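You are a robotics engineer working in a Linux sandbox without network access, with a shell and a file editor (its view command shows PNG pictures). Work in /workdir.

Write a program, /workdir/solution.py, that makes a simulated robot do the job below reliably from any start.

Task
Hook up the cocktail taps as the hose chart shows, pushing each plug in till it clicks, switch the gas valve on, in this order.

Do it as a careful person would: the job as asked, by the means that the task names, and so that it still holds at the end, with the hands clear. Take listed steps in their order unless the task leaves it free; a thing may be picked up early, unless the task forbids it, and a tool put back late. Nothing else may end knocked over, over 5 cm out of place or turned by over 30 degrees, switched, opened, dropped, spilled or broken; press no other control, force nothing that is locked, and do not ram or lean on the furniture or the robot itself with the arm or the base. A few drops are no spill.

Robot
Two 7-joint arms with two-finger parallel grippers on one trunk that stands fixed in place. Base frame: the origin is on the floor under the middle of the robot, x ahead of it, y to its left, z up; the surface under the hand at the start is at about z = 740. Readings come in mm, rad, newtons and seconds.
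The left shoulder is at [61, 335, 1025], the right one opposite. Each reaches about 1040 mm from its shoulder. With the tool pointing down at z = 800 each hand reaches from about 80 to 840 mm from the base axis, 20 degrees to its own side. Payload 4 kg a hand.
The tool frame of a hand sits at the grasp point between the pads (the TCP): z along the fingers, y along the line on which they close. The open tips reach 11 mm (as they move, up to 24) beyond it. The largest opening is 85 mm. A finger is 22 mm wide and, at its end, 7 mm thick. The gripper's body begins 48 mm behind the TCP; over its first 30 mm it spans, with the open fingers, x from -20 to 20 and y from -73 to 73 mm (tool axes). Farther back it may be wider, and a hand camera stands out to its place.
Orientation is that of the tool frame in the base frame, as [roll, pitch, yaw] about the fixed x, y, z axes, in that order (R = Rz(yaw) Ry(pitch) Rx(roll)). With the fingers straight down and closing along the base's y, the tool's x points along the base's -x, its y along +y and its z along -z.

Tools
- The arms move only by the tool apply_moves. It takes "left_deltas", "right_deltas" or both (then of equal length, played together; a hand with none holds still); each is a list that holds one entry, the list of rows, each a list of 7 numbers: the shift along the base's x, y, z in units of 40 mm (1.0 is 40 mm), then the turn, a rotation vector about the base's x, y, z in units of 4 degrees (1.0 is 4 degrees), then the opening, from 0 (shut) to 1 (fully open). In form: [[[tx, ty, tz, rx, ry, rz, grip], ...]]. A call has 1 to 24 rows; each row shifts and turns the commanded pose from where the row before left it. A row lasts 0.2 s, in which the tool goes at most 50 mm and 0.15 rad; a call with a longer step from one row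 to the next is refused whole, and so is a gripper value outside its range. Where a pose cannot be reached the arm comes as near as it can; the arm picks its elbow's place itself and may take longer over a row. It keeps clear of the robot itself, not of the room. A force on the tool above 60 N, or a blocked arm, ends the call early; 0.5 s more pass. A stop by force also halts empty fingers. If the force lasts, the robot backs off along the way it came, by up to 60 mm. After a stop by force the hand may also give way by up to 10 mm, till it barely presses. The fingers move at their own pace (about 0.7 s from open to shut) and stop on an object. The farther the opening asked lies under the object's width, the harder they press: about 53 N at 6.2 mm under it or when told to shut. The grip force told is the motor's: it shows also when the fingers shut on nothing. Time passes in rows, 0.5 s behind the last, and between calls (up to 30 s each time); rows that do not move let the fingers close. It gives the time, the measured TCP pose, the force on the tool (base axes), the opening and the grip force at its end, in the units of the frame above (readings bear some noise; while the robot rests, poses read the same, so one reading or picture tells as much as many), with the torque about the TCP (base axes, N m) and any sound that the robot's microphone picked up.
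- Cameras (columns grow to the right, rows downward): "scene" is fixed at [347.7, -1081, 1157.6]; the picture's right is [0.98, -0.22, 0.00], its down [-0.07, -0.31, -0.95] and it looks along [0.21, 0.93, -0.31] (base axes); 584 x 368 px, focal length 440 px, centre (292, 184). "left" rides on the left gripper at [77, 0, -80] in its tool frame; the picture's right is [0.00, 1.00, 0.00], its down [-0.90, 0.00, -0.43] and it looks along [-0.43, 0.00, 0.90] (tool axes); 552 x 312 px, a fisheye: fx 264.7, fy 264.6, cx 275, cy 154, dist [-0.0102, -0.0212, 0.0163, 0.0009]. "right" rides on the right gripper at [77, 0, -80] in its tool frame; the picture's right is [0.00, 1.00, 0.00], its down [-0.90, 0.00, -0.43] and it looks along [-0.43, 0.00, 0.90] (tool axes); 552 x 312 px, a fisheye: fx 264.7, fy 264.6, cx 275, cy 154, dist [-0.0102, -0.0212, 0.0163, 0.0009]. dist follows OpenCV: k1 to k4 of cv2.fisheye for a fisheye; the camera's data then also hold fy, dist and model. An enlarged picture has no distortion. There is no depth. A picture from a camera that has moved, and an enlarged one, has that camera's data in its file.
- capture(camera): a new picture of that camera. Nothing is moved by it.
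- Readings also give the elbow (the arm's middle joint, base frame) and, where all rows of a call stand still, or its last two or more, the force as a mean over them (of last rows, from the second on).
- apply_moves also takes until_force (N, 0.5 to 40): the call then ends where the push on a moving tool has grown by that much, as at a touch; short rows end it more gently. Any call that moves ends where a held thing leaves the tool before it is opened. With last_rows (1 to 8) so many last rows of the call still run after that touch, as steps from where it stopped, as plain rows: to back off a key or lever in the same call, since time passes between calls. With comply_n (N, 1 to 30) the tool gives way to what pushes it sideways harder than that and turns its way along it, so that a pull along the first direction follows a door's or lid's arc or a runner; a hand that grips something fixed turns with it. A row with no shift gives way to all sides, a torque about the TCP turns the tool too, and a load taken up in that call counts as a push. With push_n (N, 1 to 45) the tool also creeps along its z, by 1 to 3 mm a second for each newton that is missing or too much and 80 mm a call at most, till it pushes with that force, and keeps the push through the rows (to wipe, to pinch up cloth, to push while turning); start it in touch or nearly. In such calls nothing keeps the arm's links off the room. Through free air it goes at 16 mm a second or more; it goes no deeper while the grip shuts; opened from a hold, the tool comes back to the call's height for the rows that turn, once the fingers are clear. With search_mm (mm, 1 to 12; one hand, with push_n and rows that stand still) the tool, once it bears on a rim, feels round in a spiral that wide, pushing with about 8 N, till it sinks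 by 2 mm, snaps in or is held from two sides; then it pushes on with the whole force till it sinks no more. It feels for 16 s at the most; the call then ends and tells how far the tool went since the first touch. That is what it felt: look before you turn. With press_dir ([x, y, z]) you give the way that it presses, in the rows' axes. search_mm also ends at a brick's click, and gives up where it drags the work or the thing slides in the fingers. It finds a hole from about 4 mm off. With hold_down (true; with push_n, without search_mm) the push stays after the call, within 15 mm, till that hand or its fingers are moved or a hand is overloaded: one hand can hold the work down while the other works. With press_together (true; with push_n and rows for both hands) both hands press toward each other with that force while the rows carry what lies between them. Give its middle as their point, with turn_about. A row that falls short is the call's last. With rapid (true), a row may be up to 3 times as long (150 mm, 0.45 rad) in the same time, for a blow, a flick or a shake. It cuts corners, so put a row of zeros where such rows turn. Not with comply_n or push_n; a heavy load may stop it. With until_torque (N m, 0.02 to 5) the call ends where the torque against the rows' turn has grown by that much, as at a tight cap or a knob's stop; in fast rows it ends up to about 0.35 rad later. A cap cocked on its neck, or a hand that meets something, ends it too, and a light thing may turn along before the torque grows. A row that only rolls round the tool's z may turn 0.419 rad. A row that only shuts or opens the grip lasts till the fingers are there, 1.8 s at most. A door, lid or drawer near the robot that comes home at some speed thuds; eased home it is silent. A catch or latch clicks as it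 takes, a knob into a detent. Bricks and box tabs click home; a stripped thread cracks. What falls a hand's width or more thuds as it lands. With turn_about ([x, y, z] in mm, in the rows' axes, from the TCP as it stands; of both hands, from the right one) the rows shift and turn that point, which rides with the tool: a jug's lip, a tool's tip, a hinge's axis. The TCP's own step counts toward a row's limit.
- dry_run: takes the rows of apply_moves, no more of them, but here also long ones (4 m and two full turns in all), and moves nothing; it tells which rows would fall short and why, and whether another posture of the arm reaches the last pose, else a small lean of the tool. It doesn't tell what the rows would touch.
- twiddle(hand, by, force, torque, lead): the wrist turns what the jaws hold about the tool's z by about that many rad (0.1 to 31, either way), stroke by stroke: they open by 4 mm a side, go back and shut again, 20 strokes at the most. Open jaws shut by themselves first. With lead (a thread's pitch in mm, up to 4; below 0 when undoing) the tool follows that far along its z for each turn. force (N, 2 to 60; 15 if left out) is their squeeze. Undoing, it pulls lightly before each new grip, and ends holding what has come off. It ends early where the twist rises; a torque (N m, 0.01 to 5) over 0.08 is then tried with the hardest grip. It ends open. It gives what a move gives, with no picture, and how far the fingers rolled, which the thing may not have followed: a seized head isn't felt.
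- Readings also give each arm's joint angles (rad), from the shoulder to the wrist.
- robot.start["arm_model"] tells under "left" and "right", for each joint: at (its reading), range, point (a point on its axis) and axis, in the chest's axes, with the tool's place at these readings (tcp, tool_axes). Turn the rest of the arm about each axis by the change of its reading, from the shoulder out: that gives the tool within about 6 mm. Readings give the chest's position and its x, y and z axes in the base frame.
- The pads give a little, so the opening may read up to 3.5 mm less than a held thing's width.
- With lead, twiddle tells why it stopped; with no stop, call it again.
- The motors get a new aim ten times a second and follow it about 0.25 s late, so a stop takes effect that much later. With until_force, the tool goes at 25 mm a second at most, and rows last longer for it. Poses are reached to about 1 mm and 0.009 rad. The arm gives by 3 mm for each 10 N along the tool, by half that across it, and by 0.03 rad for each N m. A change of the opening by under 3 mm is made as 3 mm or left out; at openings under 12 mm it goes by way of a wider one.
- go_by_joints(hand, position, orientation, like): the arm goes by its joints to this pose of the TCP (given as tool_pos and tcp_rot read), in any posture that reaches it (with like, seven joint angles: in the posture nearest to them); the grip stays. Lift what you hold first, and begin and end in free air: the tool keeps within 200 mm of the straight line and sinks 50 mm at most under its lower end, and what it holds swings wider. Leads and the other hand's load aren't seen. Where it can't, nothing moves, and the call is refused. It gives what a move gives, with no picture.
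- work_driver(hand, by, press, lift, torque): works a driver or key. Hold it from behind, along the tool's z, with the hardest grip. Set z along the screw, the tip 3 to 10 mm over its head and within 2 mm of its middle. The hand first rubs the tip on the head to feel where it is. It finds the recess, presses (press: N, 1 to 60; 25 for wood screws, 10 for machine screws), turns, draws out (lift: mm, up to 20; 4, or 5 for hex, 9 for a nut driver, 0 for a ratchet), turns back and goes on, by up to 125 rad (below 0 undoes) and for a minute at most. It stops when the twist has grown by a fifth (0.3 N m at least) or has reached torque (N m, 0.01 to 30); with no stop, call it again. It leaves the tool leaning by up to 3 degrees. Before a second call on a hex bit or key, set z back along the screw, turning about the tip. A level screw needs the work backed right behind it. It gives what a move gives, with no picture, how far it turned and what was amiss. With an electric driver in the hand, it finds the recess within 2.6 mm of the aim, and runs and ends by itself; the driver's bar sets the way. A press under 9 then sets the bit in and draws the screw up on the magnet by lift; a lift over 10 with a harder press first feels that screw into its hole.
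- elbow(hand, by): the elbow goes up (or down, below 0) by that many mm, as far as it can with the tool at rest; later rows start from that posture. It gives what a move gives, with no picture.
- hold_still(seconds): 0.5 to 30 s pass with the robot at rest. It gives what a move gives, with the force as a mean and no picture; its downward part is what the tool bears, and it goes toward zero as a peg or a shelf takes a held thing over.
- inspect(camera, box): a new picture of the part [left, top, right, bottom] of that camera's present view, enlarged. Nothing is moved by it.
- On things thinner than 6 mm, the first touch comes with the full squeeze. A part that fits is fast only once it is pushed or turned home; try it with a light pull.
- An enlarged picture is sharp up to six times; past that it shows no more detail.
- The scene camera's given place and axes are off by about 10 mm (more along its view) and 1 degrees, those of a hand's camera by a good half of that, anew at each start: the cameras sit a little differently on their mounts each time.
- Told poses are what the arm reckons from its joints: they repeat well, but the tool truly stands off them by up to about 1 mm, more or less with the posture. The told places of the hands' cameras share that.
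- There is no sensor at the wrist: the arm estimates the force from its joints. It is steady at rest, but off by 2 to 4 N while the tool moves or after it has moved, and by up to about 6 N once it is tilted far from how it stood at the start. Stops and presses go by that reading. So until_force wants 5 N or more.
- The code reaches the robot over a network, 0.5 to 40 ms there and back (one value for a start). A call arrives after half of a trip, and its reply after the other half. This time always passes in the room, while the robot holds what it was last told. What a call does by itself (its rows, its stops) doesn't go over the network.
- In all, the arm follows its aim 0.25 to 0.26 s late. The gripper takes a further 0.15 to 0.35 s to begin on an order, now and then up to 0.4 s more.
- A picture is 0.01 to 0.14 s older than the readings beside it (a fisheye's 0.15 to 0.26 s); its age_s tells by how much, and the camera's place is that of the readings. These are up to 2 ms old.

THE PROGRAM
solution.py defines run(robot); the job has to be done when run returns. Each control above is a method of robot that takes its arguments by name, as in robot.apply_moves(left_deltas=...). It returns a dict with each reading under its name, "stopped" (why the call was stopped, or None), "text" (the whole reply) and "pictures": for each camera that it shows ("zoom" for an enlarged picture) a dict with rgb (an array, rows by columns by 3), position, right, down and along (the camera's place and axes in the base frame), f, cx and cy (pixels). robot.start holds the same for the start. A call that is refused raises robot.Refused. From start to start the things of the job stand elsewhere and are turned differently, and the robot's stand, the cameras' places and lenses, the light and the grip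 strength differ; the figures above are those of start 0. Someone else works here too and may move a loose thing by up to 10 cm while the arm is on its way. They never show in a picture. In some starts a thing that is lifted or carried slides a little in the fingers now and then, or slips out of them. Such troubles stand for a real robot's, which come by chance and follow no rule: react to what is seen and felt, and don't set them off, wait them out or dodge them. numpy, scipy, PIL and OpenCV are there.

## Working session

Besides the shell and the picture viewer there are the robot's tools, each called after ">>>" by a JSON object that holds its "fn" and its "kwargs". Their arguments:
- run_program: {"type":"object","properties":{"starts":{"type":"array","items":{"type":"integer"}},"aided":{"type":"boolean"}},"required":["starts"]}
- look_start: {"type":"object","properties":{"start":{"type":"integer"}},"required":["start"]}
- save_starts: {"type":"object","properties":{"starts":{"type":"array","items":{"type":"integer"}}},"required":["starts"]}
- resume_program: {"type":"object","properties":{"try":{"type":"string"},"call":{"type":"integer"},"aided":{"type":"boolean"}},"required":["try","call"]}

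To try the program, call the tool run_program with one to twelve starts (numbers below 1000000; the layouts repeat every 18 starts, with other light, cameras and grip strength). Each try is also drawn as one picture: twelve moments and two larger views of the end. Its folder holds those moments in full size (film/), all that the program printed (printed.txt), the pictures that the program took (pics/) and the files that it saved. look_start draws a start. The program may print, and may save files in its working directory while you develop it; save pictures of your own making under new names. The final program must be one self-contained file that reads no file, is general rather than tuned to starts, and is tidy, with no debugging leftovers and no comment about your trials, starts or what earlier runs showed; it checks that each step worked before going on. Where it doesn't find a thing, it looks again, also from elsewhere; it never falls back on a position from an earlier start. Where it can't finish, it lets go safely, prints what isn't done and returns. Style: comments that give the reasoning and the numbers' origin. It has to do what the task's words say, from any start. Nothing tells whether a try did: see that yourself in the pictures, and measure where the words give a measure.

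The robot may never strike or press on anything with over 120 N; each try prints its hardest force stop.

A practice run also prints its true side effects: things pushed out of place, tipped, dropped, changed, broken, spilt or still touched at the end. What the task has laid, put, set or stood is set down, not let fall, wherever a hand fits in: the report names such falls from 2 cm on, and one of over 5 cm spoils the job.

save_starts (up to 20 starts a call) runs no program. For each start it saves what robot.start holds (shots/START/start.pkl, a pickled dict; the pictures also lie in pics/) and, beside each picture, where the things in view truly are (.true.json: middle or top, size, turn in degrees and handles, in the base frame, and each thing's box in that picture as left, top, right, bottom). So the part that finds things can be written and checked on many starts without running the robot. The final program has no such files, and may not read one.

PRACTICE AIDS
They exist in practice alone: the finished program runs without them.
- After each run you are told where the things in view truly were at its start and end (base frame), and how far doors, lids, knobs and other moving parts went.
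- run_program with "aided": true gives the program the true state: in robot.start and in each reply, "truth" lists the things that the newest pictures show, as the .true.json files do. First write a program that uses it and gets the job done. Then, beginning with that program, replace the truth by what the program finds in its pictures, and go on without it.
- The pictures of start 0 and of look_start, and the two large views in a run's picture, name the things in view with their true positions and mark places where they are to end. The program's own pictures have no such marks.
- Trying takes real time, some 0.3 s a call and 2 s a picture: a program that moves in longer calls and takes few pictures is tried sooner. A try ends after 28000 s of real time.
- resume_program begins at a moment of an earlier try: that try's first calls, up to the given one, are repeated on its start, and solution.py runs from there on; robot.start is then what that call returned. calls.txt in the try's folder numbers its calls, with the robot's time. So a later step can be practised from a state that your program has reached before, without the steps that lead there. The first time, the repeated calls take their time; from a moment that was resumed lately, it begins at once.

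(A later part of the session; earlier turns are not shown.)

```bash
cd /workdir && cat src/g_rig.py src/h_bench.py
```

```text
# ---------------------------------------------------------------------------- the arms

HANDS = ("left", "right")
SIDE = {"left": 1, "right": -1}
OTHER = {"left": "right", "right": "left"}
FULL_GAP = 85.0
HAND_LENGTH = 309.0                      # from the wrist to the grasp point, by the arm model
REACH = (280.0, 705.0)                   # of the wrist from the shoulder, by the elbow's range
DOWN = np.diag([-1.0, 1.0, -1.0])        # fingers down, the camera on the robot's side


@dataclass
class Pose:
    """A tool pose. The camera looks toward `yaw`; `tilt` leans the hand back from there
    and `roll` leans it to the right, which is a turn about a held plug's own axis."""
    at: np.ndarray
    yaw: float = 0.0
    tilt: float = 0.0
    roll: float = 0.0

    @property
    def angles(self):
        return np.array([self.yaw, self.tilt, self.roll])

    @property
    def axes(self):
        turn = Rotation.from_euler("ZXY", [self.yaw, self.roll, -self.tilt], degrees=True)
        return turn.as_matrix() @ DOWN

    def shifted(self, by):
        return Pose(self.at + by, *self.angles)

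    def toward(self, goal, share):
        return Pose(self.at + share * (goal.at - self.at),
                    *(self.angles + share * (goal.angles - self.angles)))

    @classmethod
    def placing(cls, tool_point, at, yaw, tilt, roll=0.0):
        """The pose that brings a point given in the tool's frame to `at`."""
        pose = cls(np.asarray(at, float), yaw, tilt, roll)
        return pose.shifted(-pose.axes @ tool_point)


def leaning(lean, yaw):
    """The tilt and roll that lean a hand toward the robot when it is turned by `yaw`."""
    return lean * math.cos(math.radians(yaw)), -lean * math.sin(math.radians(yaw))


class Rig:
    """The robot's two arms and their cameras, moved by absolute poses."""

    def __init__(self, robot):
        self.robot = robot
        self.reading = robot.start
        self.opening = {hand: min(FULL_GAP, self.gap(hand)) for hand in HANDS}
        self.yaw = {hand: 0.0 for hand in HANDS}     # tells a yaw of 190 from one of -170
        self.clicks = 0                              # how often a latch has been heard
        self.mount, self.lens, self.shoulder = {}, {}, {}
        chest = np.array(self.reading["chest axes"]).T
        for hand in HANDS:
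            picture, axes = robot.start["pictures"][hand], self.axes(hand)
            camera_axes = np.array([picture[k] for k in ("right", "down", "along")]).T
            self.lens[hand] = picture
            self.shoulder[hand] = (self.reading["chest position"]
                                   + chest @ robot.start["arm_model"][hand]["point"][1])
            self.mount[hand] = (axes.T @ (picture["position"] - self.at(hand)),
                                Rotation.from_matrix(axes.T @ camera_axes).as_matrix())

    def at(self, hand):
        return np.array(self.reading[hand + "_tool_pos"], float)

    def axes(self, hand):
        return Rotation.from_euler("xyz", self.reading[hand + "_tcp_rot"]).as_matrix()

    def gap(self, hand):
        return self.reading[hand + "_finger_gap"]

    def force(self, hand):
        return np.array(self.reading[hand + "_ft_force"], float)

    def pose(self, hand):
        turn = Rotation.from_matrix(self.axes(hand) @ DOWN)
        yaw, roll, pitch = turn.as_euler("ZXY", degrees=True)
        return Pose(self.at(hand), self.yaw[hand] + wrap(yaw - self.yaw[hand]), -pitch, roll)

    # -- moving

    def rows(self, paths, step, rest):
        """Rows that take the hands through their poses in step with each other, by at
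        most `step` mm and 7.5 degrees a row, and then let them rest."""
        tracks = {hand: [self.pose(hand)] for hand in paths}
        for k in range(max(len(path) for path in paths.values())):
            legs = {hand: (tracks[hand][-1], path[min(k, len(path) - 1)])
                    for hand, path in paths.items()}
            count = max(math.ceil(max(distance(a.at, b.at) / step, distance(a.angles, b.angles) / 7.5))
                        for a, b in legs.values()) or 1
            for hand, (a, b) in legs.items():
                tracks[hand] += [a.toward(b, n / count) for n in range(1, count + 1)]
        rows = {hand: [] for hand in paths}
        for hand, track in tracks.items():
            at, track = track[0].at, track + track[-1:] * rest
            for before, after in zip(track, track[1:]):
                shift = self.within_reach(hand, after).at - at
                shift *= 49 / max(np.linalg.norm(shift), 49)     # the rest goes into later rows
                spin = Rotation.from_matrix(after.axes @ before.axes.T).as_rotvec(degrees=True)
                rows[hand].append([*(shift / 40), *(spin / 4)])
                at = at + shift
        return rows

    def play(self, rows, **options):
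        """Play rows for one hand or both. Gives why they were stopped, or None."""
        for first in range(0, max(len(r) for r in rows.values()), 24):
            deltas = {hand + "_deltas": [[[*map(float, row), self.opening[hand] / FULL_GAP]
                                          for row in r[first:first + 24]]]
                      for hand, r in rows.items()}
            self.reading = self.robot.apply_moves(**deltas, **options)
            self.clicks += "snap" in self.reading["text"]
            for hand in rows:
                self.yaw[hand] = self.pose(hand).yaw
            if self.reading["stopped"]:
                break
        return self.reading["stopped"]

    def move(self, paths, step=44.0, rest=0, **options):
        """Move each hand of `paths` along its poses, then stand still for `rest` rows.

        Tells whether they got there. A picture is up to 0.26 s old, so an exact one
        needs some rows of rest first.
        """
        stopped = self.play(self.rows(paths, step, rest), **options)
        return not stopped and all(self.arrived(hand, path[-1]) for hand, path in paths.items())

    def arrived(self, hand, pose):
        return (distance(self.at(hand), self.within_reach(hand, pose).at) < 10
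                and np.abs(self.pose(hand).angles - pose.angles).max() < 4)

    def shift(self, hand, by, **options):
        return self.move({hand: [self.pose(hand).shifted(by)]}, **options)

    def grip(self, hand, opening):
        self.opening[hand] = opening
        self.play({hand: [[0.0] * 6]})

    # -- reach and posture

    def arm(self, hand, pose):
        """The line from the shoulder to the wrist."""
        return pose.at - HAND_LENGTH * pose.axes[:, 2] - self.shoulder[hand]

    def stretch(self, hand, pose):
        return np.linalg.norm(self.arm(hand, pose))

    def reaches(self, hand, pose, margin=0.0):
        return REACH[0] + margin < self.stretch(hand, pose) < REACH[1] - margin

    def within_reach(self, hand, pose):
        """The pose, pushed away from the shoulder or drawn level toward it if need be."""
        arm = self.arm(hand, pose)
        if np.linalg.norm(arm) < REACH[0]:
            return pose.shifted(REACH[0] * unit(arm) - arm)
        level = arm * [1, 1, 0]
        excess = np.linalg.norm(level) - math.sqrt(max(REACH[1] ** 2 - arm[2] ** 2, 0))
        return pose.shifted(-excess * unit(level)) if excess > 0 else pose

    def well_poised(self, hand):
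        """Whether the arm is still in the working posture, away from its joints' ends."""
        joints = self.reading[hand + "_joint angles"]
        return joints[1] > 0 and -2.3 < joints[2] < 0.3 and joints[4] < 0 and joints[5] < 0

    def tool_for(self, hand, joints):
        """The tool's place and axes at these joint angles, by the robot's own arm model."""
        model = self.robot.start["arm_model"][hand]
        turn, shift = np.eye(3), np.zeros(3)
        for axis, point, change in zip(model["axis"], model["point"], joints - np.array(model["at"])):
            joint = Rotation.from_rotvec(unit(axis) * change).as_matrix()
            shift = shift + turn @ (point - joint @ point)
            turn = turn @ joint
        chest = np.array(self.reading["chest axes"]).T
        return (self.reading["chest position"] + chest @ (turn @ model["tcp"] + shift),
                chest @ turn @ np.array(model["tool_axes"]).T)

    def turn_wrist_over(self, hand):
        """Take up the working posture: elbow out and joint 6 bent the negative way.

        Joint 7 is then near the middle of its range with the camera facing the units,
        so that the hand can take plugs that point left or right and turn them the short
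        way, without a twist in the hose. The wrist goes over high up and out to the
        side, clear of the gas bottle and the taps. Both arms read the same angles.
        """
        now = np.array(self.reading[hand + "_joint angles"])
        work = np.array([-0.9, 0.35, -1.0, 1.6, -2.8, -1.35, -0.4])
        out = np.array([-0.6, 0.2, -0.4, 1.6, 0.1, 1.35, np.clip(now[6], -2.5, 2.5)])
        legs = [work] if now[5] < 0 and now[4] < 0 else [out, (out + work) / 2, work]
        for joints in legs:
            at, axes = self.tool_for(hand, joints)
            try:
                self.reading = self.robot.go_by_joints(
                    hand=hand, position=at.tolist(), like=joints.tolist(),
                    orientation=Rotation.from_matrix(axes).as_euler("xyz").tolist())
            except self.robot.Refused:
                continue                         # the next leg may still find a way
        self.yaw[hand] = 0.0
        return self.well_poised(hand)

    # -- looking

    def _view(self, hand, picture):
        return View(picture, self.at(hand), self.axes(hand), self.mount[hand], hand)

    def start_views(self):
        return [self._view(hand, self.lens[hand]) for hand in HANDS]

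    def capture(self, hand):
        return self._view(hand, self.robot.capture(camera=hand)["pictures"][hand])

    def zoom(self, hand, points):
        """An enlarged picture that takes in these places, as far as the camera sees them."""
        whole = self._view(hand, self.lens[hand])
        height, width = whole.rgb.shape[:2]
        uv = whole.pixel(np.reshape(points, (-1, 3)))
        low = np.clip(np.floor(uv.min(0)), [60, 0], [width - 100, height - 40])
        high = np.clip(np.ceil(uv.max(0)), low + 40, [width - 60, height])
        reply = self.robot.inspect(camera=hand, box=[int(v) for v in (*low, *high)])
        return self._view(hand, reply["pictures"]["zoom"])


# ---------------------------------------------------------------------------- what lies where

FINGER_TIP = 23.5                # the nearly shut fingers reach so far beyond the grasp point
PAD_HALF = 11.0
FINGER = 7.0                     # a finger's thickness at its end
# The hand's outline by depth along the tool's z: half its thickness, half its width when
# shut, and what the width gains of the opening. From the task's figures and from the
# other hand's pictures of it.
OUTLINE = np.array([(-130, 40, 45, 0), (-82, 38, 60, 0), (-65, 20, 63, 0.25), (-45, 20, 55, 0.35),
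                    (-22, 20, 34, 0.7), (-10, 13, 16, 1), (FINGER_TIP, PAD_HALF, FINGER, 1)])
CAMERA_CORNERS = np.array([(100, y, z) for y in (-25, 25) for z in (-62, -100)], float)
YAW_RANGE = {"left": -205.0, "right": -155.0}    # each wrist turns a full round from here
OPENING = 28.0                   # 6 mm of room on either side of a plug
HOLD_TILT = 8.0                  # leaning back so far keeps the knuckles off the fronts
HOLD_ALONG = -2.0                # the pads' middle, from the middle of the body
FIRM_ROLL = 10.0                 # rolled farther, the pads don't reach under a lying plug's axis
DRAW_HEIGHT = 100.0              # a hose is drawn with its head over the other plugs
DRAWN_SPAN = 548.0               # its tail then lies so far behind, measured along the table
HANG_HEIGHT = 585.0              # a hose hangs 530 down from a level head, and 110 behind it
LANDING = np.array([450.0, 120.0, TABLE])        # both the high left hand and the low right get here


@dataclass
class Grip:
    """A way to take a plug, and where the plug then is in the tool's frame. Only a firm
    grip will do for pushing it in; the others serve to tow it to a better place."""
    hand: str
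    plug: Plug
    pose: Pose
    opening: float = OPENING
    along: float = HOLD_ALONG
    firm: bool = True
    cost: float = 0.0

    def __post_init__(self):
        self.note(self.plug, self.pose.at, self.pose.axes)

    def note(self, plug, tcp, axes):
        self.middle, self.axis = (plug.at - tcp) @ axes, plug.axis @ axes

    def holding(self, at, yaw, roll=0.0):
        """The pose that holds the plug level, with its middle at `at`."""
        tilt = math.degrees(math.atan2(self.axis[2], -self.axis[0]))
        return Pose.placing(self.middle, at, yaw, tilt, roll)


class Bench:
    """What is known of the plugs, and where the hands can go among them."""

    def __init__(self, rig, station):
        self.rig, self.station = rig, station
        self.loose = []              # the plugs on the table, as last seen
        self.seated = {}             # port: the colour of the plug in it
        self.tops = []               # the newest top views of the whole counter
        self.misses = []             # places where nothing came of trying for a plug
        self.too_far = set()         # (hand, port): the arm didn't get there after all

    def miss(self, plug, along=10.0):
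        self.misses.append(plug.at + along * plug.axis)

    def missed(self, at, within=35.0):
        return sum(distance(at, miss) < within for miss in self.misses)

    def heads(self):
        """The hoses lie along the row; their left ends are called heads, the right ones tails."""
        return [plug for plug in self.loose if plug.axis @ self.station.left > 0]

    def likely_tail(self, head):
        """The plug that lies most nearly a hose's length behind this one, or None."""
        tails = [plug for plug in self.loose if plug.colour == head.colour
                 and plug.axis @ head.axis < 0 < (head.at - plug.at) @ head.axis
                 and -45 < distance(plug.at, head.at) - HOSE_SPAN < 20]
        return min(tails, key=lambda plug: abs(distance(plug.at, head.at) - HOSE_SPAN), default=None)

    # -- room

    def room(self, pose, opening):
        """By how many mm the hand clears the fronts and the plugs that sit in them."""
        def halves(depths):
            return (np.interp(depths, OUTLINE[:, 0], OUTLINE[:, 1]),
                    np.interp(depths, OUTLINE[:, 0], OUTLINE[:, 2] + OUTLINE[:, 3] * opening / 2))

        station, depths = self.station, np.linspace(OUTLINE[0, 0], FINGER_TIP, 32)
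        thick, wide = halves(depths)
        # Across the hand: the flat linkage, and farther back the round body.
        corners = ((np.minimum(thick, 20), wide), (thick, 0 * wide), (0.8 * thick, np.minimum(0.6 * thick, wide)))
        hull = np.vstack([np.c_[i * x, j * y, depths] for x, y in corners for i in (-1, 1) for j in (-1, 1)]
                         + [CAMERA_CORNERS])
        hull = pose.at + hull @ pose.axes.T
        beside = np.abs(station.side(hull) + 2 * UNIT_PITCH) - 2 * UNIT_PITCH - FRONT[0] / 2
        least = np.max([station.out(hull), beside, hull[:, 2] - TABLE - FRONT[1]], 0).min()
        for port in self.seated:                 # the plug, and the hose as far as it stands out
            points = station.socket(port) - np.arange(0, 70, 10)[:, None] * station.inward
            x, y, z = ((points - pose.at) @ pose.axes).T
            thick, wide = halves(z)
            fingers = np.max([np.abs(x) - thick, np.abs(y) - wide, z - FINGER_TIP], 0)
            camera = np.max([-x, x - 100, np.abs(y) - 25, z + 62], 0)
            least = min(least, np.min([fingers, camera]) - PLUG_RADIUS)
        return least

    def taken(self, points, tops, plug):
        """Whether hoses, or plugs other than `plug`, lie at these places."""
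        taken = np.any([top.taken(points) for top in tops], 0)
        for other in self.loose:
            if distance(other.at, plug.at) > 12:
                along, across = ((points - other.at) @ heading(other.yaw + a) for a in (0, 90))
                taken |= (np.abs(along) < 19) & (np.abs(across) < 11)
                taken |= (np.abs(along - 3) < 29) & (np.abs(across) < 5)
        return taken

    # -- grips

    def facing(self, hand, yaw):
        return (yaw - YAW_RANGE[hand]) % 360 + YAW_RANGE[hand]

    def grip_pose(self, hand, at, yaw, roll, opening):
        """The pose with the fingers astride `at` and their lowest corner on the table."""
        pose = Pose(at, self.facing(hand, yaw), HOLD_TILT * (abs(roll) <= FIRM_ROLL), roll)
        half = (opening + 2 * PLUG_RADIUS) / 4 + FINGER                  # half way shut
        lowest = at[2] + pose.axes[2, 2] * FINGER_TIP - np.abs(pose.axes[2, :2]) @ [PAD_HALF, half]
        return pose.shifted(pose.axes[:, 2] * (TABLE - 0.3 - lowest) / pose.axes[2, 2])

    def grip_in_socket(self, hand, plug, roll=0.0):
        """The grip on a plug that hangs in its socket."""
        at = plug.at + HOLD_ALONG * plug.axis
        return Grip(hand, plug, Pose.placing([0, 0, 17], at, self.station.yaw, HOLD_TILT, roll))

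    def push_roll(self, grip, port, spare=3):
        """The least roll with which the grip can push its plug home, or None. Rolling
        about the plug's axis brings the wrist nearer to the shoulder."""
        for roll in -SIDE[grip.hand] * np.arange(0, 49, 3):
            pose = grip.holding(self.station.home(port), self.station.yaw, roll)
            if self.rig.reaches(grip.hand, pose, spare + 0.3 * abs(roll)) and self.room(pose, OPENING) > -3:
                return roll
        return None

    def pushers(self, port):
        """The hands that can serve this socket, with reach to spare for a plug that has slid."""
        plug = Plug("", self.station.home(port), self.station.inward)
        return [hand for hand in HANDS if (hand, port) not in self.too_far
                and self.push_roll(self.grip_in_socket(hand, plug), port, 10) is not None]

    def can_take(self, hands, at, yaw):
        """Whether one of the hands could take a plug there firmly and with ease, hoses aside."""
        for hand, roll in itertools.product(hands, (0, -FIRM_ROLL, FIRM_ROLL)):
            pose = self.grip_pose(hand, at, yaw, roll, OPENING)
            if self.rig.reaches(hand, pose, 20) and self.room(pose, OPENING) > 15:
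                return True
        return False

    def best_grip(self, plug, hands, takers, tops):
        """The most promising grip by one of `hands`, or None. A firm one by one of the
        `takers` costs under 20 where nothing is in the way; the others cost more."""
        grips = []
        # Along the plug, opening, radius there, cost. The last two: nipple and ferrule.
        for along, opening, radius, cost in ((HOLD_ALONG, OPENING, 8, 0), (HOLD_ALONG, 23, 8, 3),
                                             (-6, 23, 8, 6), (2, 23, 8, 8),
                                             (30, 18, 3.5, 28), (-30, 20, 4.5, 32)):
            at = plug.at + along * heading(plug.yaw)
            across = np.linspace(radius + 3.5, opening / 2 + FINGER, 4)
            swept = [at + a * heading(plug.yaw) + b * heading(plug.yaw + 90)
                     for a in np.linspace(-PAD_HALF, PAD_HALF, 6) for b in (*across, *-across)]
            cost += 200 * self.taken(np.array(swept), tops, plug).mean() + 15 * self.missed(at, 3)
            on_body = abs(along) < BODY_HALF
            for hand, roll in itertools.product(hands, (0, -5, 5, -10, 10, -16, 16)):
                pose = self.grip_pose(hand, at, plug.yaw, roll, opening)
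                room = self.room(pose, opening)
                if room > 0 and self.rig.reaches(hand, pose, 3):
                    firm = on_body and abs(roll) <= FIRM_ROLL and hand in takers
                    extra = 20 * (on_body and not firm) + abs(roll) / 3 + 2 * max(4 - room, 0)
                    extra += self.rig.stretch(hand, pose) / 300
                    grips.append(Grip(hand, plug, pose, opening, along, firm, cost + extra))
        return min(grips, key=lambda grip: grip.cost, default=None)

    def rake_pose(self, hand, plug):
        """Shut fingers between the fronts and the plug's hose, or None.

        With their thin way across the hose and leaning out by 33 degrees they take the
        least room there: their outer corner can then stand 16 mm from the fronts.
        """
        behinds = np.roll([45, 80, 115], -self.missed(plug.at))
        for behind, way in itertools.product(behinds, (SIDE[hand], -SIDE[hand])):
            hose = plug.at - behind * plug.axis
            corner = self.station.place(max(self.station.out(hose) - 18, 16), self.station.side(hose), 1)
            pose = Pose.placing([0, way * FINGER, FINGER_TIP], corner, self.station.yaw + 90 * way, 0, -33 * way)
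            if self.room(pose, 0) > 0 and self.rig.reaches(hand, pose):
                return pose
        return None

    def free_spot(self, plug, yaw, carrier, takers, tops, fits):
        """The nearest clear place that `fits`, where the carrier can set the plug down
        and one of the takers can take it; or None."""
        spots = np.array([self.station.place(out, side, PLUG_RADIUS) for out in range(90, 291, 10)
                          for side in np.arange(COUNTER_ENDS[1] + 60, COUNTER_ENDS[0] - 50, 15)])
        spots = spots[fits(spots) & (distance(spots, plug.at) > 35)]
        if not len(spots):
            return None
        patch = grid([0, 0, 0], heading(yaw), heading(yaw + 90), 32, 32, 4.0).reshape(-1, 3)
        crowd = self.taken(spots[:, None] + patch, tops, plug).mean(1)
        # Going backward would push the plug into a loop of its own hose.
        backward = np.maximum((plug.at - spots) @ heading(plug.yaw), 0)
        cost = distance(spots, plug.at) + 2 * backward + 2500 * crowd + 40 * (crowd > 0)
        return next((spot for spot in spots[np.argsort(cost)]
                     if self.can_take([carrier], spot, yaw) and self.can_take(takers, spot, yaw)), None)

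    # -- hanging a hose up and laying it down

    def hanging(self, lead, over):
        """The pose that lets a hose hang by its head over this place. So high up, the hand
        has to lean toward the robot for its wrist to stay within reach."""
        at = np.array([over[0], over[1], TABLE + HANG_HEIGHT])
        poses = [lead.holding(at, self.station.yaw + 90, roll) for roll in range(-30, -56, -5)]
        return next((pose for pose in poses if self.rig.reaches("left", pose, 25)), poses[-1])

    def drawing(self, lead, tail):
        """The pose in which the hose lies stretched to the left from a tail at this place."""
        at = tail + DRAWN_SPAN * self.station.left + (DRAW_HEIGHT - PLUG_RADIUS) * UP
        return lead.holding(at, self.station.yaw + 90)

    def landing(self, lead, top):
        """The clearest place for the hanging tail in the strip that both arms can serve."""
        station, rig = self.station, self.rig
        middle = station.place(195, station.side(LANDING), PLUG_RADIUS)
        spots = grid(middle, station.left, station.inward, 80, 95, 8).reshape(-1, 3)
        patch = grid([0, 0], [1, 0], [0, 1], 60, 44, 4).reshape(-1, 2)
        weights = np.exp(-((patch / [45, 26]) ** 2).sum(1))      # it lands within about 15 mm
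        crowd = top.taken(spots[:, None] + patch @ [station.left, station.inward]) @ weights / weights.sum()
        cost = (2000 * crowd + distance(spots, middle - 30 * station.left) / 3
                + [60 * self.missed(spot, 45) for spot in spots])
        return next((spot for spot in spots[np.argsort(cost)]
                     if all(self.can_take(["right"], spot, station.yaw - 90 + turn) for turn in (-12, 12))
                     and rig.reaches("left", self.hanging(lead, spot + 50 * station.left), 10)
                     and rig.reaches("left", self.drawing(lead, spot), 10)), middle)
```

```bash
cd /workdir && sed -n 1,340p src/i_job.py
```

```text
# ---------------------------------------------------------------------------- the job

CRUISE = 165.0                   # at this height the fingers clear the units and the valve
LOOKOUT = (223.0, 370.0)         # out and up: from here a camera sees the counter's whole depth
LOOKOUT_SIDES = {"left": -80.0, "right": -620.0}
APART = 420.0                    # between the hands, so that neither wrist is in the way
CARRY = 190.0                    # a hose held at both ends sags by less than this
AT_EASE = 400.0                  # a hose with one end in rests with the other so far to the side
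DOORSTEP = 62.0                  # plugs come down so far out, inside the finished hoses' loops
VALVE_OPENING = 42.0             # the fingers then bear 7 mm inside the handle's ends
SURE, DOUBTFUL = 0.7, 0.45       # scores: a plug for sure; worth an enlarged picture


class Job:
    def __init__(self, robot):
        self.rig = Rig(robot)
        self.station = self.bench = self.links = None
        self.held = {}               # hand: its grip
        self.left_at = None          # where a plug last left the fingers
        self.strangers = []          # the other hoses' plugs, as they lay when this one was begun
        self.valve_open = False

    # -- getting about

    def rise(self, hand):
        pose = self.rig.pose(hand)
        short = TABLE + CRUISE - pose.at[2]
        return [pose.shifted(short * UP)] if short > 25 else []

    def travel(self, goals, rest=3):
        """Take empty hands to these poses, over everything. Tells whether they got there."""
        for again in (False, True):
            for hand in goals:
                if again or not self.rig.well_poised(hand):
                    self.poise(hand)
            if self.rig.move({hand: self.rise(hand) + [goal] for hand, goal in goals.items()}, rest=rest):
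                return True
        return False

    def poise(self, hand):
        """Go back to the working posture, from well above and before the equipment."""
        station, pose = self.station, self.rig.pose(hand)
        clear = station.place(max(station.out(pose.at), 180), station.side(pose.at),
                              max(pose.at[2] - TABLE, 300))
        self.rig.move({hand: self.rise(hand) + [Pose(clear, *pose.angles)]})
        self.rig.turn_wrist_over(hand)

    def lookout(self, side):
        return Pose(self.station.place(LOOKOUT[0], side, LOOKOUT[1]), self.station.yaw)

    def make_way(self, hand, at):
        """Send the other hand aside, if it is empty, as this one is to go to `at`."""
        other = OTHER[hand]
        now, way = self.rig.at(other), SIDE[other]
        limit = way * self.station.side(at) + APART
        if other not in self.held and (way * self.station.side(now) < limit - 20 or now[2] < TABLE + 300):
            self.travel({other: self.lookout(way * max(limit, way * LOOKOUT_SIDES[other]))}, rest=0)

    # -- getting to know the place

    def find_units(self):
        """Place the row roughly, looking round from above if the first pictures don't show it."""
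        rig = self.rig
        self.station = find_station(rig.start_views())
        for hand in ("right", "left"):
            if not (rig.turn_wrist_over(hand) or rig.turn_wrist_over(hand)):
                raise Failure(f"the {hand} arm can't take up its working posture")
        for yaw in (0, -25, 25):
            if self.station is None:
                rig.move({hand: [Pose(np.array([330, 230 * SIDE[hand], TABLE + 400]), yaw, 15)]
                          for hand in HANDS}, rest=3)
                self.station = find_station([rig.capture(hand) for hand in HANDS])
        if self.station is None:
            raise Failure("the row of units isn't seen")

    def read_links(self):
        """Read the chart behind the row, from a second and third place if need be."""
        rig, station = self.rig, self.station
        for out, side, height, tilt in ((135, -310, 520, 52), (170, -400, 480, 55), (100, -250, 560, 45),
                                        (200, -340, 540, 48)):
            at = station.place(out, side, height)
            hand = "left" if at[1] > 0 else "right"
            self.make_way(hand, at)
            self.travel({hand: Pose(at, station.yaw, tilt)}, rest=1)
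            places = chart_blocks(rig.capture(hand), station)
            if places is not None:
                self.links = read_chart(rig.zoom(hand, places[::20, ::20]), station)
            self.poise(hand)
            if self.links:
                return
        raise Failure("the hose chart can't be read")

    def calibrate(self):
        """Look at the sockets from several sides: turning about them tells an offset
        of a camera on its hand from an offset of the whole row."""
        rig, told, views = self.rig, dict(self.rig.mount), []
        for extra in (0, 25):
            for sides, yaw, distance, height in (((0, -425), 0, 120, 200), ((-85, -595), 40, 110, 190),
                                                 ((-85, -595), -40, 110, 190), ((-255, -680), 0, 80, 180)):
                facing = self.station.yaw + yaw
                aims = {hand: self.station.place(0, side + extra, height + extra)
                        for hand, side in zip(HANDS, sides)}
                self.travel({hand: Pose(aim - distance * heading(facing), facing, 15)
                             for hand, aim in aims.items()})
                for hand, aim in aims.items():
                    around = grid([*aim[:2], TABLE + SOCKET_HEIGHT], self.station.left, UP, 150, 50, 50)
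                    views.append((hand, rig.zoom(hand, around)))
            station, mounts, counts = calibrate(views, self.station, told)
            if min(counts.values()) >= 9:
                self.station, rig.mount = station, mounts
                return
        raise Failure("too few sockets are seen")

    # -- finding plugs

    def look_down(self, hand, middle, half_length, half_depth):
        station = self.station
        middle = np.array([middle[0], middle[1], TABLE])
        corners = [middle + i * (half_length + 25) * station.left + j * half_depth * station.inward
                   for i in (-1, 1) for j in (-1, 1)]
        return TopView(self.rig.zoom(hand, corners), middle, half_length, half_depth, station)

    def seek(self, colour, tops, behind, most):
        """The plugs of this colour in the top views, of which there are `most` at the most.
        Doubtful finds get an enlarged look."""
        sources = {plug: top.view.hand for top in tops for plug in top.plugs(colour, 10, behind)}
        found = []
        for plug in distinct(sources)[:most + 4]:
            if DOUBTFUL < plug.score < SURE and len(found) <= most:
                view = self.rig.zoom(sources[plug], grid(plug.at, [1, 0, 0], [0, 1, 0], 50, 50, 50))
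                plug = fit_lying(view, plug)
            elif plug.score < SURE:
                continue
            if plug.score > DOUBTFUL + 0.1:
                found.append(plug)
        return found

    def survey(self, shift, behind):
        """Look over the whole counter with both hands; `shift` changes the point of view."""
        bench = self.bench
        self.travel({hand: self.lookout(LOOKOUT_SIDES[hand] + shift) for hand in HANDS})
        bench.tops = [self.look_down(hand, self.station.place(180, LOOKOUT_SIDES[hand] + half, 0), 190, 180)
                      for hand in HANDS for half in (160, -170)]
        wanting = [colour for *ports, colour in self.links for port in ports if port not in bench.seated]
        bench.loose = [plug for colour in sorted(set(wanting))
                       for plug in self.seek(colour, bench.tops, behind, wanting.count(colour))]

    def look_closely(self, hand, plug):
        """Hover over a plug and place it exactly. Gives the top view, or None if it has gone."""
        over = plug.at + 32 * heading(plug.yaw)      # the plug is then 12 degrees off the vertical
        pose = Pose(np.array([over[0], over[1], TABLE + CRUISE]), self.bench.facing(hand, plug.yaw))
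        self.make_way(hand, pose.at)
        if not self.travel({hand: pose}):
            return None
        top = self.look_down(hand, plug.at, 55, 55)
        finds = top.plugs(plug.colour, 3, plug.at - HOSE_SPAN * plug.axis) + [fit_lying(top.view, plug)]
        near = [seen for seen in finds if distance(seen.at, plug.at) < 30 and seen.score > DOUBTFUL + 0.05]
        if not near:
            return None
        seen = max(near, key=lambda seen: seen.score - distance(seen.at, plug.at) / 100)
        plug.at, plug.axis, plug.score = seen.at, seen.axis, seen.score
        return top

    # -- taking plugs and setting them down

    def holds(self, grip):
        """By the opening: a body is 16 mm thick, a nipple or ferrule 7 to 9, and the pads give."""
        low, high = (13.0, 17.5) if abs(grip.along) < BODY_HALF else (3.0, 11.0)
        return self.held.get(grip.hand) is grip and low < self.rig.gap(grip.hand) < high

    def held_plug(self, grip):
        """The plug where the grip has it, by the arm's readings."""
        axes = self.rig.axes(grip.hand)
        return Plug(grip.plug.colour, self.rig.at(grip.hand) + axes @ grip.middle, axes @ grip.axis)

    def descend(self, hand, pose):
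        """Go down along the fingers, the last part by feel. Gives how far short they stay."""
        rig, back = self.rig, -pose.axes[:, 2]
        if (rig.move({hand: [pose.shifted(120 * back), pose.shifted(55 * back)]}, step=30)
                and rig.move({hand: [pose.shifted(10 * back)]}, step=5, until_force=10)):
            rig.move({hand: [pose]}, step=2.5, until_force=10)
        return distance(rig.at(hand), pose.at)

    def close_on(self, grip):
        """Go down to the grip and shut. Tells whether the plug is held; if not, the hand is up again."""
        rig, hand = self.rig, grip.hand
        rig.opening[hand] = grip.opening
        short = self.descend(hand, grip.pose)
        if short < 9:                                # else the fingers stand on something, above the plug
            rig.grip(hand, 0)
            self.held[hand] = grip
        if not self.holds(grip):
            self.let_go(hand, grip.opening + 3)
            return False
        grip.firm &= short < 3
        grip.note(grip.plug, rig.at(hand), rig.axes(hand))
        grip.middle[1] = 0                           # shutting has centred it
        return True

    def let_go(self, hand, opening=OPENING):
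        if hand in self.held:
            self.left_at = self.held_plug(self.held.pop(hand)).at
        self.rig.grip(hand, opening)
        self.rig.shift(hand, -110 * self.rig.axes(hand)[:, 2], step=25)

    def rake(self, hand, plug):
        """Pull a plug that lies too near the fronts for any grip away from them by its hose."""
        rig, pose = self.rig, self.bench.rake_pose(hand, plug)
        if pose:
            rig.opening[hand] = 0.0
            self.travel({hand: pose.shifted(-170 * pose.axes[:, 2])})
            if self.descend(hand, pose) < 14:
                rig.shift(hand, -75 * self.station.inward, step=5, until_force=20)
            rig.shift(hand, -110 * pose.axes[:, 2], step=25)
            rig.opening[hand] = OPENING

    def take(self, plug, takers, tops):
        """One try at gripping the plug, firmly with one of the takers if that can be done.
        Gives the grip, or None if the plug has to be looked for anew."""
        bench, free = self.bench, [hand for hand in HANDS if hand not in self.held]
        grip = bench.best_grip(plug, free, takers, tops)
        hand = grip.hand if grip else min(free, key=lambda hand: distance(plug.at, self.rig.shoulder[hand]))
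        self.rig.opening[hand] = OPENING
        top = self.look_closely(hand, plug)
        grip = top and bench.best_grip(plug, [hand], takers, [top])
        if grip and self.close_on(grip):
            return grip
        if top and not grip and self.station.out(plug.at) < 80:
            self.rake(hand, plug)
        bench.miss(plug, grip.along if grip else 10)
        return None

    def put_down(self, grip, takers=(), tops=(), fits=None, yaw=None):
        """Set the held plug down: on a clear spot that `fits`, if one is found, else where it is."""
        rig, hand, plug = self.rig, grip.hand, grip.plug
        if fits and self.holds(grip):
            held, start = self.held_plug(grip), rig.pose(hand)
            yaw = start.yaw if yaw is None else self.bench.facing(hand, yaw)
            plug.at, plug.axis = held.at + (TABLE + PLUG_RADIUS - held.at[2]) * UP, heading(held.yaw)
            spot = self.bench.free_spot(plug, yaw, hand, takers, tops, fits)
            if spot is not None:
                self.make_way(hand, spot)
                # On a long way the fingers must clear other plugs, on a short one only hoses.
                height = max(held.at[2] - spot[2], min(20 + distance(spot, plug.at) / 8, 50))
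                over = Pose.placing(grip.middle, spot + height * UP, yaw, grip.pose.tilt,
                                    np.clip(grip.pose.roll, -16, 16))
                lifted = start.shifted((spot[2] + height - held.at[2]) * UP)
                rig.move({hand: [lifted, over]}, step=15, until_force=15)
        if self.holds(grip):
            rig.shift(hand, (TABLE + PLUG_RADIUS + 1 - self.held_plug(grip).at[2]) * UP, step=8, until_force=8)
        plug.axis = heading(self.held_plug(grip).yaw)
        self.let_go(hand, grip.opening)
        plug.at = np.array([*self.left_at[:2], TABLE + PLUG_RADIUS])

    def fetch(self, plug, takers, tops, fits, yaw=None):
        """Get a firm grip on the plug with one of the takers, towing it to a better place
        that `fits` if need be. Gives the grip, or None if it has to be looked for anew."""
        for _ in range(3):
            grip = self.take(plug, takers, tops)
            if grip is None or grip.firm:
                return grip
            self.put_down(grip, takers, tops, fits, yaw)
        return None

    # -- getting a hose out of the heap, and finding its other end

    def pull(self, lead, goal):
        """Take the held head to this pose; tells whether it is there. This goes by feel, as
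        the tail may catch in a finished hose; it is then given slack and pulled harder."""
        for force in (12, 16, 20):
            way = goal.at - self.rig.at("left")
            there = self.rig.move({"left": [goal]}, step=20, until_force=force)
            if there or not self.holds(lead):
                break
            self.rig.shift("left", -40 * unit(way), step=20)
        return there and self.holds(lead)

    def hang(self, lead):
        """Lift the hose by its head till it hangs free, so that whatever lay on it slides off.

        A rising hose leaves the table within 300 mm of its head. So it is first drawn so
        far past the finished hoses, and then slips out from under them without lifting them.
        """
        station, head = self.station, self.held_plug(lead)
        side = max([0] + [PORT_SIDES[port] + 320 for port in self.bench.seated])
        out = np.clip(station.out(head.at), 140, 220)
        drawn = station.place(out, max(side, station.side(head.at)), DRAW_HEIGHT)
        self.make_way("left", station.place(out, side, 0))
        return all(self.pull(lead, goal) for goal in (
            self.rig.pose("left").shifted((drawn - head.at) * UP), lead.holding(drawn, station.yaw + 90),
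            self.bench.hanging(lead, station.place(out, side, 0))))

    def lay_down(self, lead):
        """Lay the hanging hose on top of the others, with its tail in a clear place.

        Once the tip has touched, the head goes as much to the left as down, so the tail
        topples the right way and stays. Gives that place.
        """
        rig, station, bench = self.rig, self.station, self.bench
        side = station.side(LANDING)
        self.travel({"right": self.lookout(min(side - 150, station.side(rig.at("left")) - APART))})
        spot = bench.landing(lead, self.look_down("right", station.place(180, side, 0), 150, 180))
        over = bench.hanging(lead, spot + 50 * station.left)
        self.make_way("left", over.at)
        rig.move({"left": [over]}, step=15, rest=6)          # slowly, and the swing dies down
        rig.move({"left": [over.shifted(25 * station.left - 65 * UP), bench.drawing(lead, spot)]}, step=22)
        return spot

    def watch_tail(self, lead, spot):
        """The plug that lies a hose's length behind the held head, or None; and the top view."""
        station, head, side = self.station, self.held_plug(lead), self.station.side(spot)
        self.travel({"right": self.lookout(side - 40)})
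        top = self.look_down("right", station.place(180, side, 0), 130, 180)
        tails = [plug for plug in self.seek(head.colour, [top], head.at, 2)
                 if plug.axis @ head.axis < 0 and -90 < distance(plug.at, head.at) - HOSE_SPAN < 30]
        return min(tails, default=None, key=lambda plug: (
            distance(plug.at, spot) - 200 * plug.score + 40 * self.bench.missed(plug.at))), top

    def one_hose(self, lead, grip):
        """Whether the two held plugs are ends of one hose: it then comes taut as the hands part."""
        rig = self.rig
        rig.shift("right", 5 * UP, rest=2)
        line = self.held_plug(lead).at - self.held_plug(grip).at
        before, way = rig.force("right"), unit(line)
        rig.shift("left", (HOSE_SPAN + 45) * way - line, step=3, rest=2, until_force=8)
        taut = rig.reading["stopped"] or (rig.force("right") - before) @ way > 3
        span = distance(self.held_plug(lead).at, self.held_plug(grip).at)
        rig.shift("left", (HOSE_SPAN - 25 - span) * way, step=20)
        return bool(taut) and span > HOSE_SPAN - 25 and self.holds(lead) and self.holds(grip)

    def take_tail(self, lead):
        """Get the held hose's other end into the right hand. Gives that grip, or None."""
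        if not self.hang(lead):
            return None
        spot = self.lay_down(lead)
        tail, top = self.watch_tail(lead, spot)
        if tail and self.holds(lead):
            head = self.held_plug(lead)
            grip = self.fetch(tail, ["right"], [top], lambda spots: distance(spots, head.at) < HOSE_SPAN - 5)
            if grip and self.one_hose(lead, grip):
```

```bash
cd /workdir && sed -n 340,670p src/i_job.py
```

```text
            if grip and self.one_hose(lead, grip):
                return grip
            if grip:
                self.put_down(grip)
        self.bench.misses.append(spot)
        return None

    # -- pushing plugs in

    def bring(self, grip, port, height):
        """Swing the held plug round to before its socket, at this height over the table.
        If the left hand holds the hose's head, it goes along so that the hose stays slack."""
        rig, station, hand = self.rig, self.station, grip.hand
        held, start, goal = self.held_plug(grip), rig.pose(hand), PORT_SIDES[port]
        side, out, roll = station.side(held.at), station.out(held.at), self.bench.push_roll(grip, port)
        if roll is None:
            return False
        paths = {hand: [
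            start.shifted((TABLE + height - held.at[2]) * UP),
            grip.holding(station.place(max((out + DOORSTEP) / 2, 100), (side + goal) / 2, height),
                         (start.yaw + station.yaw) / 2, roll / 2),
            *(grip.holding(station.place(DOORSTEP, goal, up), station.yaw, roll)
              for up in (height, SOCKET_HEIGHT))]}
        if hand == "right" and "left" in self.held:
            lead = self.held["left"]
            sides = (side + HOSE_SPAN - 50, (side + goal) / 2 + AT_EASE + 60, goal + AT_EASE)
            outs = (station.out(self.held_plug(lead).at), 200, 200)
            paths["left"] = [lead.holding(station.place(out, side, height), station.yaw + 90)
                             for out, side in zip(outs, sides)]
        self.make_way(hand, station.place(0, -SIDE[hand] * max(-SIDE[hand] * side, -SIDE[hand] * goal), 0))
        rig.move(paths, step=22)
        if len(paths) > 1 and not self.holds(self.held["left"]):
            self.let_go("left")                      # the head has slipped out; the tail goes on alone
            return self.holds(grip) and self.bring(grip, port, height)
        return rig.arrived(hand, paths[hand][-1]) and self.holds(grip)

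    def sight_held(self, grip, socket):
        """Measure how the plug really sits in the fingers; gives where the socket is seen."""
        guess, across = self.held_plug(grip), self.rig.axes(grip.hand)[:, 1]
        view = self.rig.zoom(grip.hand, grid(guess.at + 15 * guess.axis, guess.axis, across, 50, 25, 25))
        plug = fit_held(view, guess)
        if plug.score > DOUBTFUL:
            grip.note(plug, view.tcp, view.tool_axes)
        seen = find_socket(view, self.station, socket, 4)
        return socket if seen is None else seen

    def push_home(self, hand):
        """From 2 mm before the socket, push ever harder till the latch clicks; tells whether
        it has. If the tip stays on the rim, the hand first feels round for the hole."""
        rig, inward, still = self.rig, self.station.inward, {hand: [[0.0] * 6] * 8}
        start, clicks = rig.at(hand), rig.clicks
        rig.shift(hand, 45 * inward, step=3, until_force=12)
        if rig.clicks == clicks and (rig.at(hand) - start) @ inward < 5:
            rig.play(still, push_n=15, search_mm=5, press_dir=inward.tolist())
        for force in (25, 35, 45):
            if rig.clicks > clicks or (rig.at(hand) - start) @ inward < 5:
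                break
            # An outstretched arm pushes askew, which would jam the plug, unless it gives way.
            rig.play(still, push_n=force, comply_n=3, press_dir=inward.tolist())
        return rig.clicks > clicks

    def insert(self, grip, port):
        """Push the held plug into the socket before it and let go. Tells whether it clicked."""
        rig, station, hand = self.rig, self.station, grip.hand

        def aim(socket, gap, **options):
            roll = self.bench.push_roll(grip, port)  # None: it has slid so that the hand would strike
            return roll is not None and rig.move(
                {hand: [grip.holding(socket - (gap + TIP) * station.inward, station.yaw, roll)]}, **options)

        for _ in range(3):
            if not (aim(station.socket(port), 14, step=15, rest=3) and self.holds(grip)):
                break
            seen = self.sight_held(grip, station.socket(port))
            if not aim(seen, 8, step=6):
                break
            aim(seen, 2, step=6, until_force=10)
            if self.push_home(hand):
                self.let_go(hand)
                self.bench.seated[port] = grip.plug.colour
                return True
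            rig.shift(hand, -30 * station.inward, step=5)
        return False

    # -- one hose

    def choose(self, colour):
        """The plug to begin with, or None. The outermost hose goes first, as a finished
        hose's loop could push it off the counter. A plug that points right is the last resort."""
        bench = self.bench

        def cost(head):
            tail, grip = bench.likely_tail(head), bench.best_grip(head, HANDS, ["left"], bench.tops)
            out = (self.station.out(head.at) + self.station.out((tail or head).at)) / 2
            return ((grip.cost if grip else 60) - out + 60 * (tail is None) + 40 * bench.missed(head.at)
                    + 1000 * max(SURE - head.score, 0) + 500 * (head not in bench.heads()))

        return min((plug for plug in bench.loose if plug.colour == colour), key=cost, default=None)

    def clear_way(self, chosen, port):
        """Tow one other head to the left, if the coming loop would lie over it or leave no
        room to get it away from the fronts. Tells whether anything was touched."""
        station, bench = self.station, self.bench
        for head in bench.heads():
            margin = 70 if station.out(head.at) > 60 else 250
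            if (head is not chosen and station.side(head.at) < min(PORT_SIDES[port] + margin, 70)
                    and head.score > SURE - 0.08 and bench.missed(head.at) < 3):
                grip = self.take(head, ["left"], bench.tops)
                if grip and grip.hand == "left":
                    self.put_down(grip, ["left"], bench.tops, lambda spots: station.side(spots) > 80,
                                  station.yaw + 90)
                elif grip:
                    self.put_down(grip, ["left"], bench.tops, station.on_counter)
                return True
        return False

    def lay(self, link):
        """Begin a hose: take both its ends, push the tail in and then the head."""
        station, bench, (head_port, tail_port, colour) = self.station, self.bench, link
        head = self.choose(colour)
        if head is None or self.clear_way(head, head_port):
            return
        self.strangers = [plug for plug in bench.loose if plug is not head]
        lead = self.fetch(head, ["left"], bench.tops, station.on_counter, station.yaw + 90)
        if lead is None:
            return
        for _ in range(3):
            grip = self.take_tail(lead) if self.holds(lead) else None
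            if grip is None:
                continue
            if self.bring(grip, tail_port, CARRY) and self.insert(grip, tail_port):
                if "left" in self.held:
                    self.close_loop(lead, head_port, tail_port)
                return
            if self.holds(grip):
                self.rig.move({"right": [grip.holding(
                    station.place(130, station.side(self.held_plug(grip).at), 80), station.yaw - 70)]}, step=15)
            self.put_down(grip)
        if "left" in self.held:
            self.put_down(lead, ["left"], bench.tops, station.on_counter)
            bench.miss(head)

    def close_loop(self, grip, port, partner):
        """Push in the held plug of a hose that sits in `partner` already. If that fails or
        this hand can't reach the socket, it is set down where the stiff hose is at ease."""
        station, bench, hand = self.station, self.bench, grip.hand
        anchor = station.socket(partner)
        # The nearer the two sockets, the farther out the loop stands: it is then swung
        # higher, so that it comes down on the loose hoses and doesn't sweep them away.
        height = 235 - 0.4 * abs(PORT_SIDES[port] - PORT_SIDES[partner])
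        if hand in bench.pushers(port) and self.holds(grip):
            there = self.bring(grip, port, height)
            if there and self.insert(grip, port):
                return
            if not there and self.holds(grip) and len(bench.pushers(port)) > 1:
                bench.too_far.add((hand, port))
            if self.holds(grip):
                self.rig.shift(hand, (TABLE + height - self.held_plug(grip).at[2]) * UP, step=15)
        way = math.copysign(1, partner - port)
        self.put_down(grip, bench.pushers(port), bench.tops, lambda spots: (
            np.abs(distance(spots, anchor) - AT_EASE - 30) < 35) & (way * (spots - anchor) @ station.left > 0),
            station.yaw + 80 * way)

    def finish(self, port, partner, colour, patient):
        """Fetch the loose end of the hose that sits in `partner`, and push it in.

        That end lies near where it left the fingers, and not where another hose's plug
        lay before. While `patient`, it rather looks again than take any other.
        """
        bench, anchor = self.bench, self.station.socket(partner)

        def doubt(plug):
            lay_there = any(distance(plug.at, other.at) < 20 for other in self.strangers)
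            return (min(distance(plug.at, self.left_at), 300) + 400 * lay_there
                    + 60 * bench.missed(plug.at) + 1000 * max(SURE - plug.score, 0))

        plug = min((plug for plug in bench.loose if plug.colour == colour
                    and distance(plug.at, anchor) < HOSE_SPAN + 20), key=doubt, default=None)
        if plug and (doubt(plug) < 200 or not patient):
            grip = self.fetch(plug, bench.pushers(port), bench.tops,
                              lambda spots: distance(spots, anchor) < AT_EASE + 70)
            if grip:
                self.close_loop(grip, port, partner)

    def hook_up(self, link):
        """Work on one line of the chart till both its plugs are in, looking afresh after each setback."""
        *ports, colour = link
        for attempt in range(15):
            done = [port for port in ports if port in self.bench.seated]
            if len(done) == 2:
                return
            shift = (0, 0, 70, -70)[attempt % 4]
            if done:
                self.survey(shift, self.station.socket(done[0]))
                self.finish(sum(ports) - done[0], done[0], colour, patient=attempt % 4 != 3)
            else:
                self.survey(shift, self.station.place(180, np.mean(PORT_SIDES), 0))
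                self.lay(link)
        if not all(port in self.bench.seated for port in ports):
            raise Failure(f"the hose from {PORTS[ports[0]]} to {PORTS[ports[1]]} can't be hooked up")

    # -- checking

    def look_at_port(self, port):
        """The plug that is seen in a socket, home or not, or None; and whether the hole is seen."""
        rig, station = self.rig, self.station
        socket = station.socket(port)
        over = Pose(station.place(35, PORT_SIDES[port], CRUISE), station.yaw, HOLD_TILT)
        hand = min(HANDS, key=lambda hand: rig.stretch(hand, over))
        self.make_way(hand, over.at)
        self.travel({hand: over})
        view = rig.zoom(hand, grid(socket - 25 * station.inward, station.left, station.inward, 40, 40, 40))
        return (seated_plug(view, station, port, self.bench.seated[port]),
                find_socket(view, station, socket, 3) is not None)

    def check(self):
        """Look that every plug is still home, and press home those that have come out a
        little. Tells whether nothing was amiss."""
        station, bench, sound = self.station, self.bench, True
        for port in range(len(PORTS)):
            plug, hole = self.look_at_port(port)
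            if (station.out(plug.at) < BODY_HALF + 4) if plug else not hole:
                continue
            sound, colour = False, bench.seated.pop(port)
            if plug:
                rolls = {hand: bench.push_roll(bench.grip_in_socket(hand, plug), port) or 0
                         for hand in bench.pushers(port)}
                hand = min(rolls, key=lambda hand: abs(rolls[hand]))
                grip = bench.grip_in_socket(hand, plug, rolls[hand])
                self.make_way(hand, plug.at)
                self.travel({hand: grip.pose.shifted(-120 * grip.pose.axes[:, 2])})
                if not self.close_on(grip):
                    bench.seated[port] = colour      # it is looked at again in the next round
                elif not self.insert(grip, port):
                    self.close_loop(grip, port, next(i + j - port for i, j, _ in self.links if port in (i, j)))
        return sound

    # -- the valve

    def look_at_valve(self):
        """The handle's middle and its turn from OFF, seen from over it."""
        rig, station = self.rig, self.station
        pivot = station.place(*HANDLE_PLACE)
        self.make_way("left", pivot)
        rig.opening["left"] = 60.0
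        for back, up in ((20, 95), (45, 110), (10, 80)):
            self.travel({"left": Pose(pivot - back * station.inward + up * UP, station.yaw, HOLD_TILT)})
            view = rig.zoom("left", grid(pivot, station.left, station.inward, 55, 55, 55))
            handle = find_handle(view, station)
            if handle:
                return handle
        raise Failure("the valve's handle isn't seen")

    def turn_valve(self, middle, turned, torque):
        """Turn the handle to ON with a finger behind each of its arms.

        It isn't gripped, so the hand can keep leaning toward the robot, which it needs
        for reach. The last degrees go slowly, till the stop is felt.
        """
        rig, station = self.rig, self.station
        # The fingers' inner corners touch the handle when they lag it by this angle.
        lag = math.degrees(math.atan2(PAD_HALF, VALVE_OPENING / 2)
                           + math.asin(HANDLE_HALF[1] / math.hypot(PAD_HALF, VALVE_OPENING / 2)))

        def at(turn):
            yaw = turn - lag
            return Pose.placing([0, 0, 11], middle, station.yaw + yaw, *leaning(HOLD_TILT, yaw))

        start = at(turned - 25)
        rig.opening["left"] = VALVE_OPENING
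        if (rig.move({"left": [start.shifted(70 * UP), start.shifted(30 * UP)]}, step=20)
                and rig.move({"left": [start]}, step=5, until_force=10)):
            slow = max(turned - 10, 75)
            if rig.move({"left": [at(turn) for turn in np.arange(turned - 20, slow, 5)]}, until_torque=3):
                rig.move({"left": [at(turn) for turn in np.arange(slow, 102, 1.2)]}, until_torque=torque)
            reached = rig.pose("left").yaw - station.yaw + lag
            rig.move({"left": [at(reached - 15)]})
        rig.move({"left": [rig.pose("left").shifted(70 * UP)]}, step=20)

    def open_valve(self):
        torques = [0.8, 1.5, 2.2]
        middle, turned = self.look_at_valve()
        while turned < 85:
            if not torques:
                raise Failure("the gas valve doesn't turn all the way")
            self.turn_valve(middle, turned, torques.pop(0))
            middle, turned = self.look_at_valve()
        self.valve_open = True

    # -- the whole job

    def do(self):
        self.find_units()
        self.read_links()
        self.calibrate()
        self.bench = Bench(self.rig, self.station)
        for _ in range(3):
            # From right to left: the heads, by which the hoses are drawn, stay uncovered.
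            for link in sorted(self.links, key=lambda link: -link[1]):
                self.hook_up(link)
            if self.check():
                self.open_valve()
                return
        raise Failure("the plugs don't stay in")

    def leave(self):
        """Set down whatever is still held, and take both hands up and away."""
        for grip in list(self.held.values()):
            self.put_down(grip, HANDS, self.bench.tops, self.station.on_counter)
        if self.station:
            self.travel({hand: self.lookout(LOOKOUT_SIDES[hand]) for hand in HANDS}, rest=0)

    def undone(self):
        seated = self.bench.seated if self.bench else {}
        return ([f"plug into {name}" for port, name in enumerate(PORTS) if port not in seated]
                + ["gas valve on"] * (not self.valve_open))


def run(robot):
    job = Job(robot)
    for step in (job.do, job.leave):
        try:
            step()
        except (Failure, robot.Refused) as trouble:
            print("Stopped:", trouble)
    print("Not done: " + ", ".join(job.undone()) if job.undone() else "All hoses are in and the gas is on.")
```

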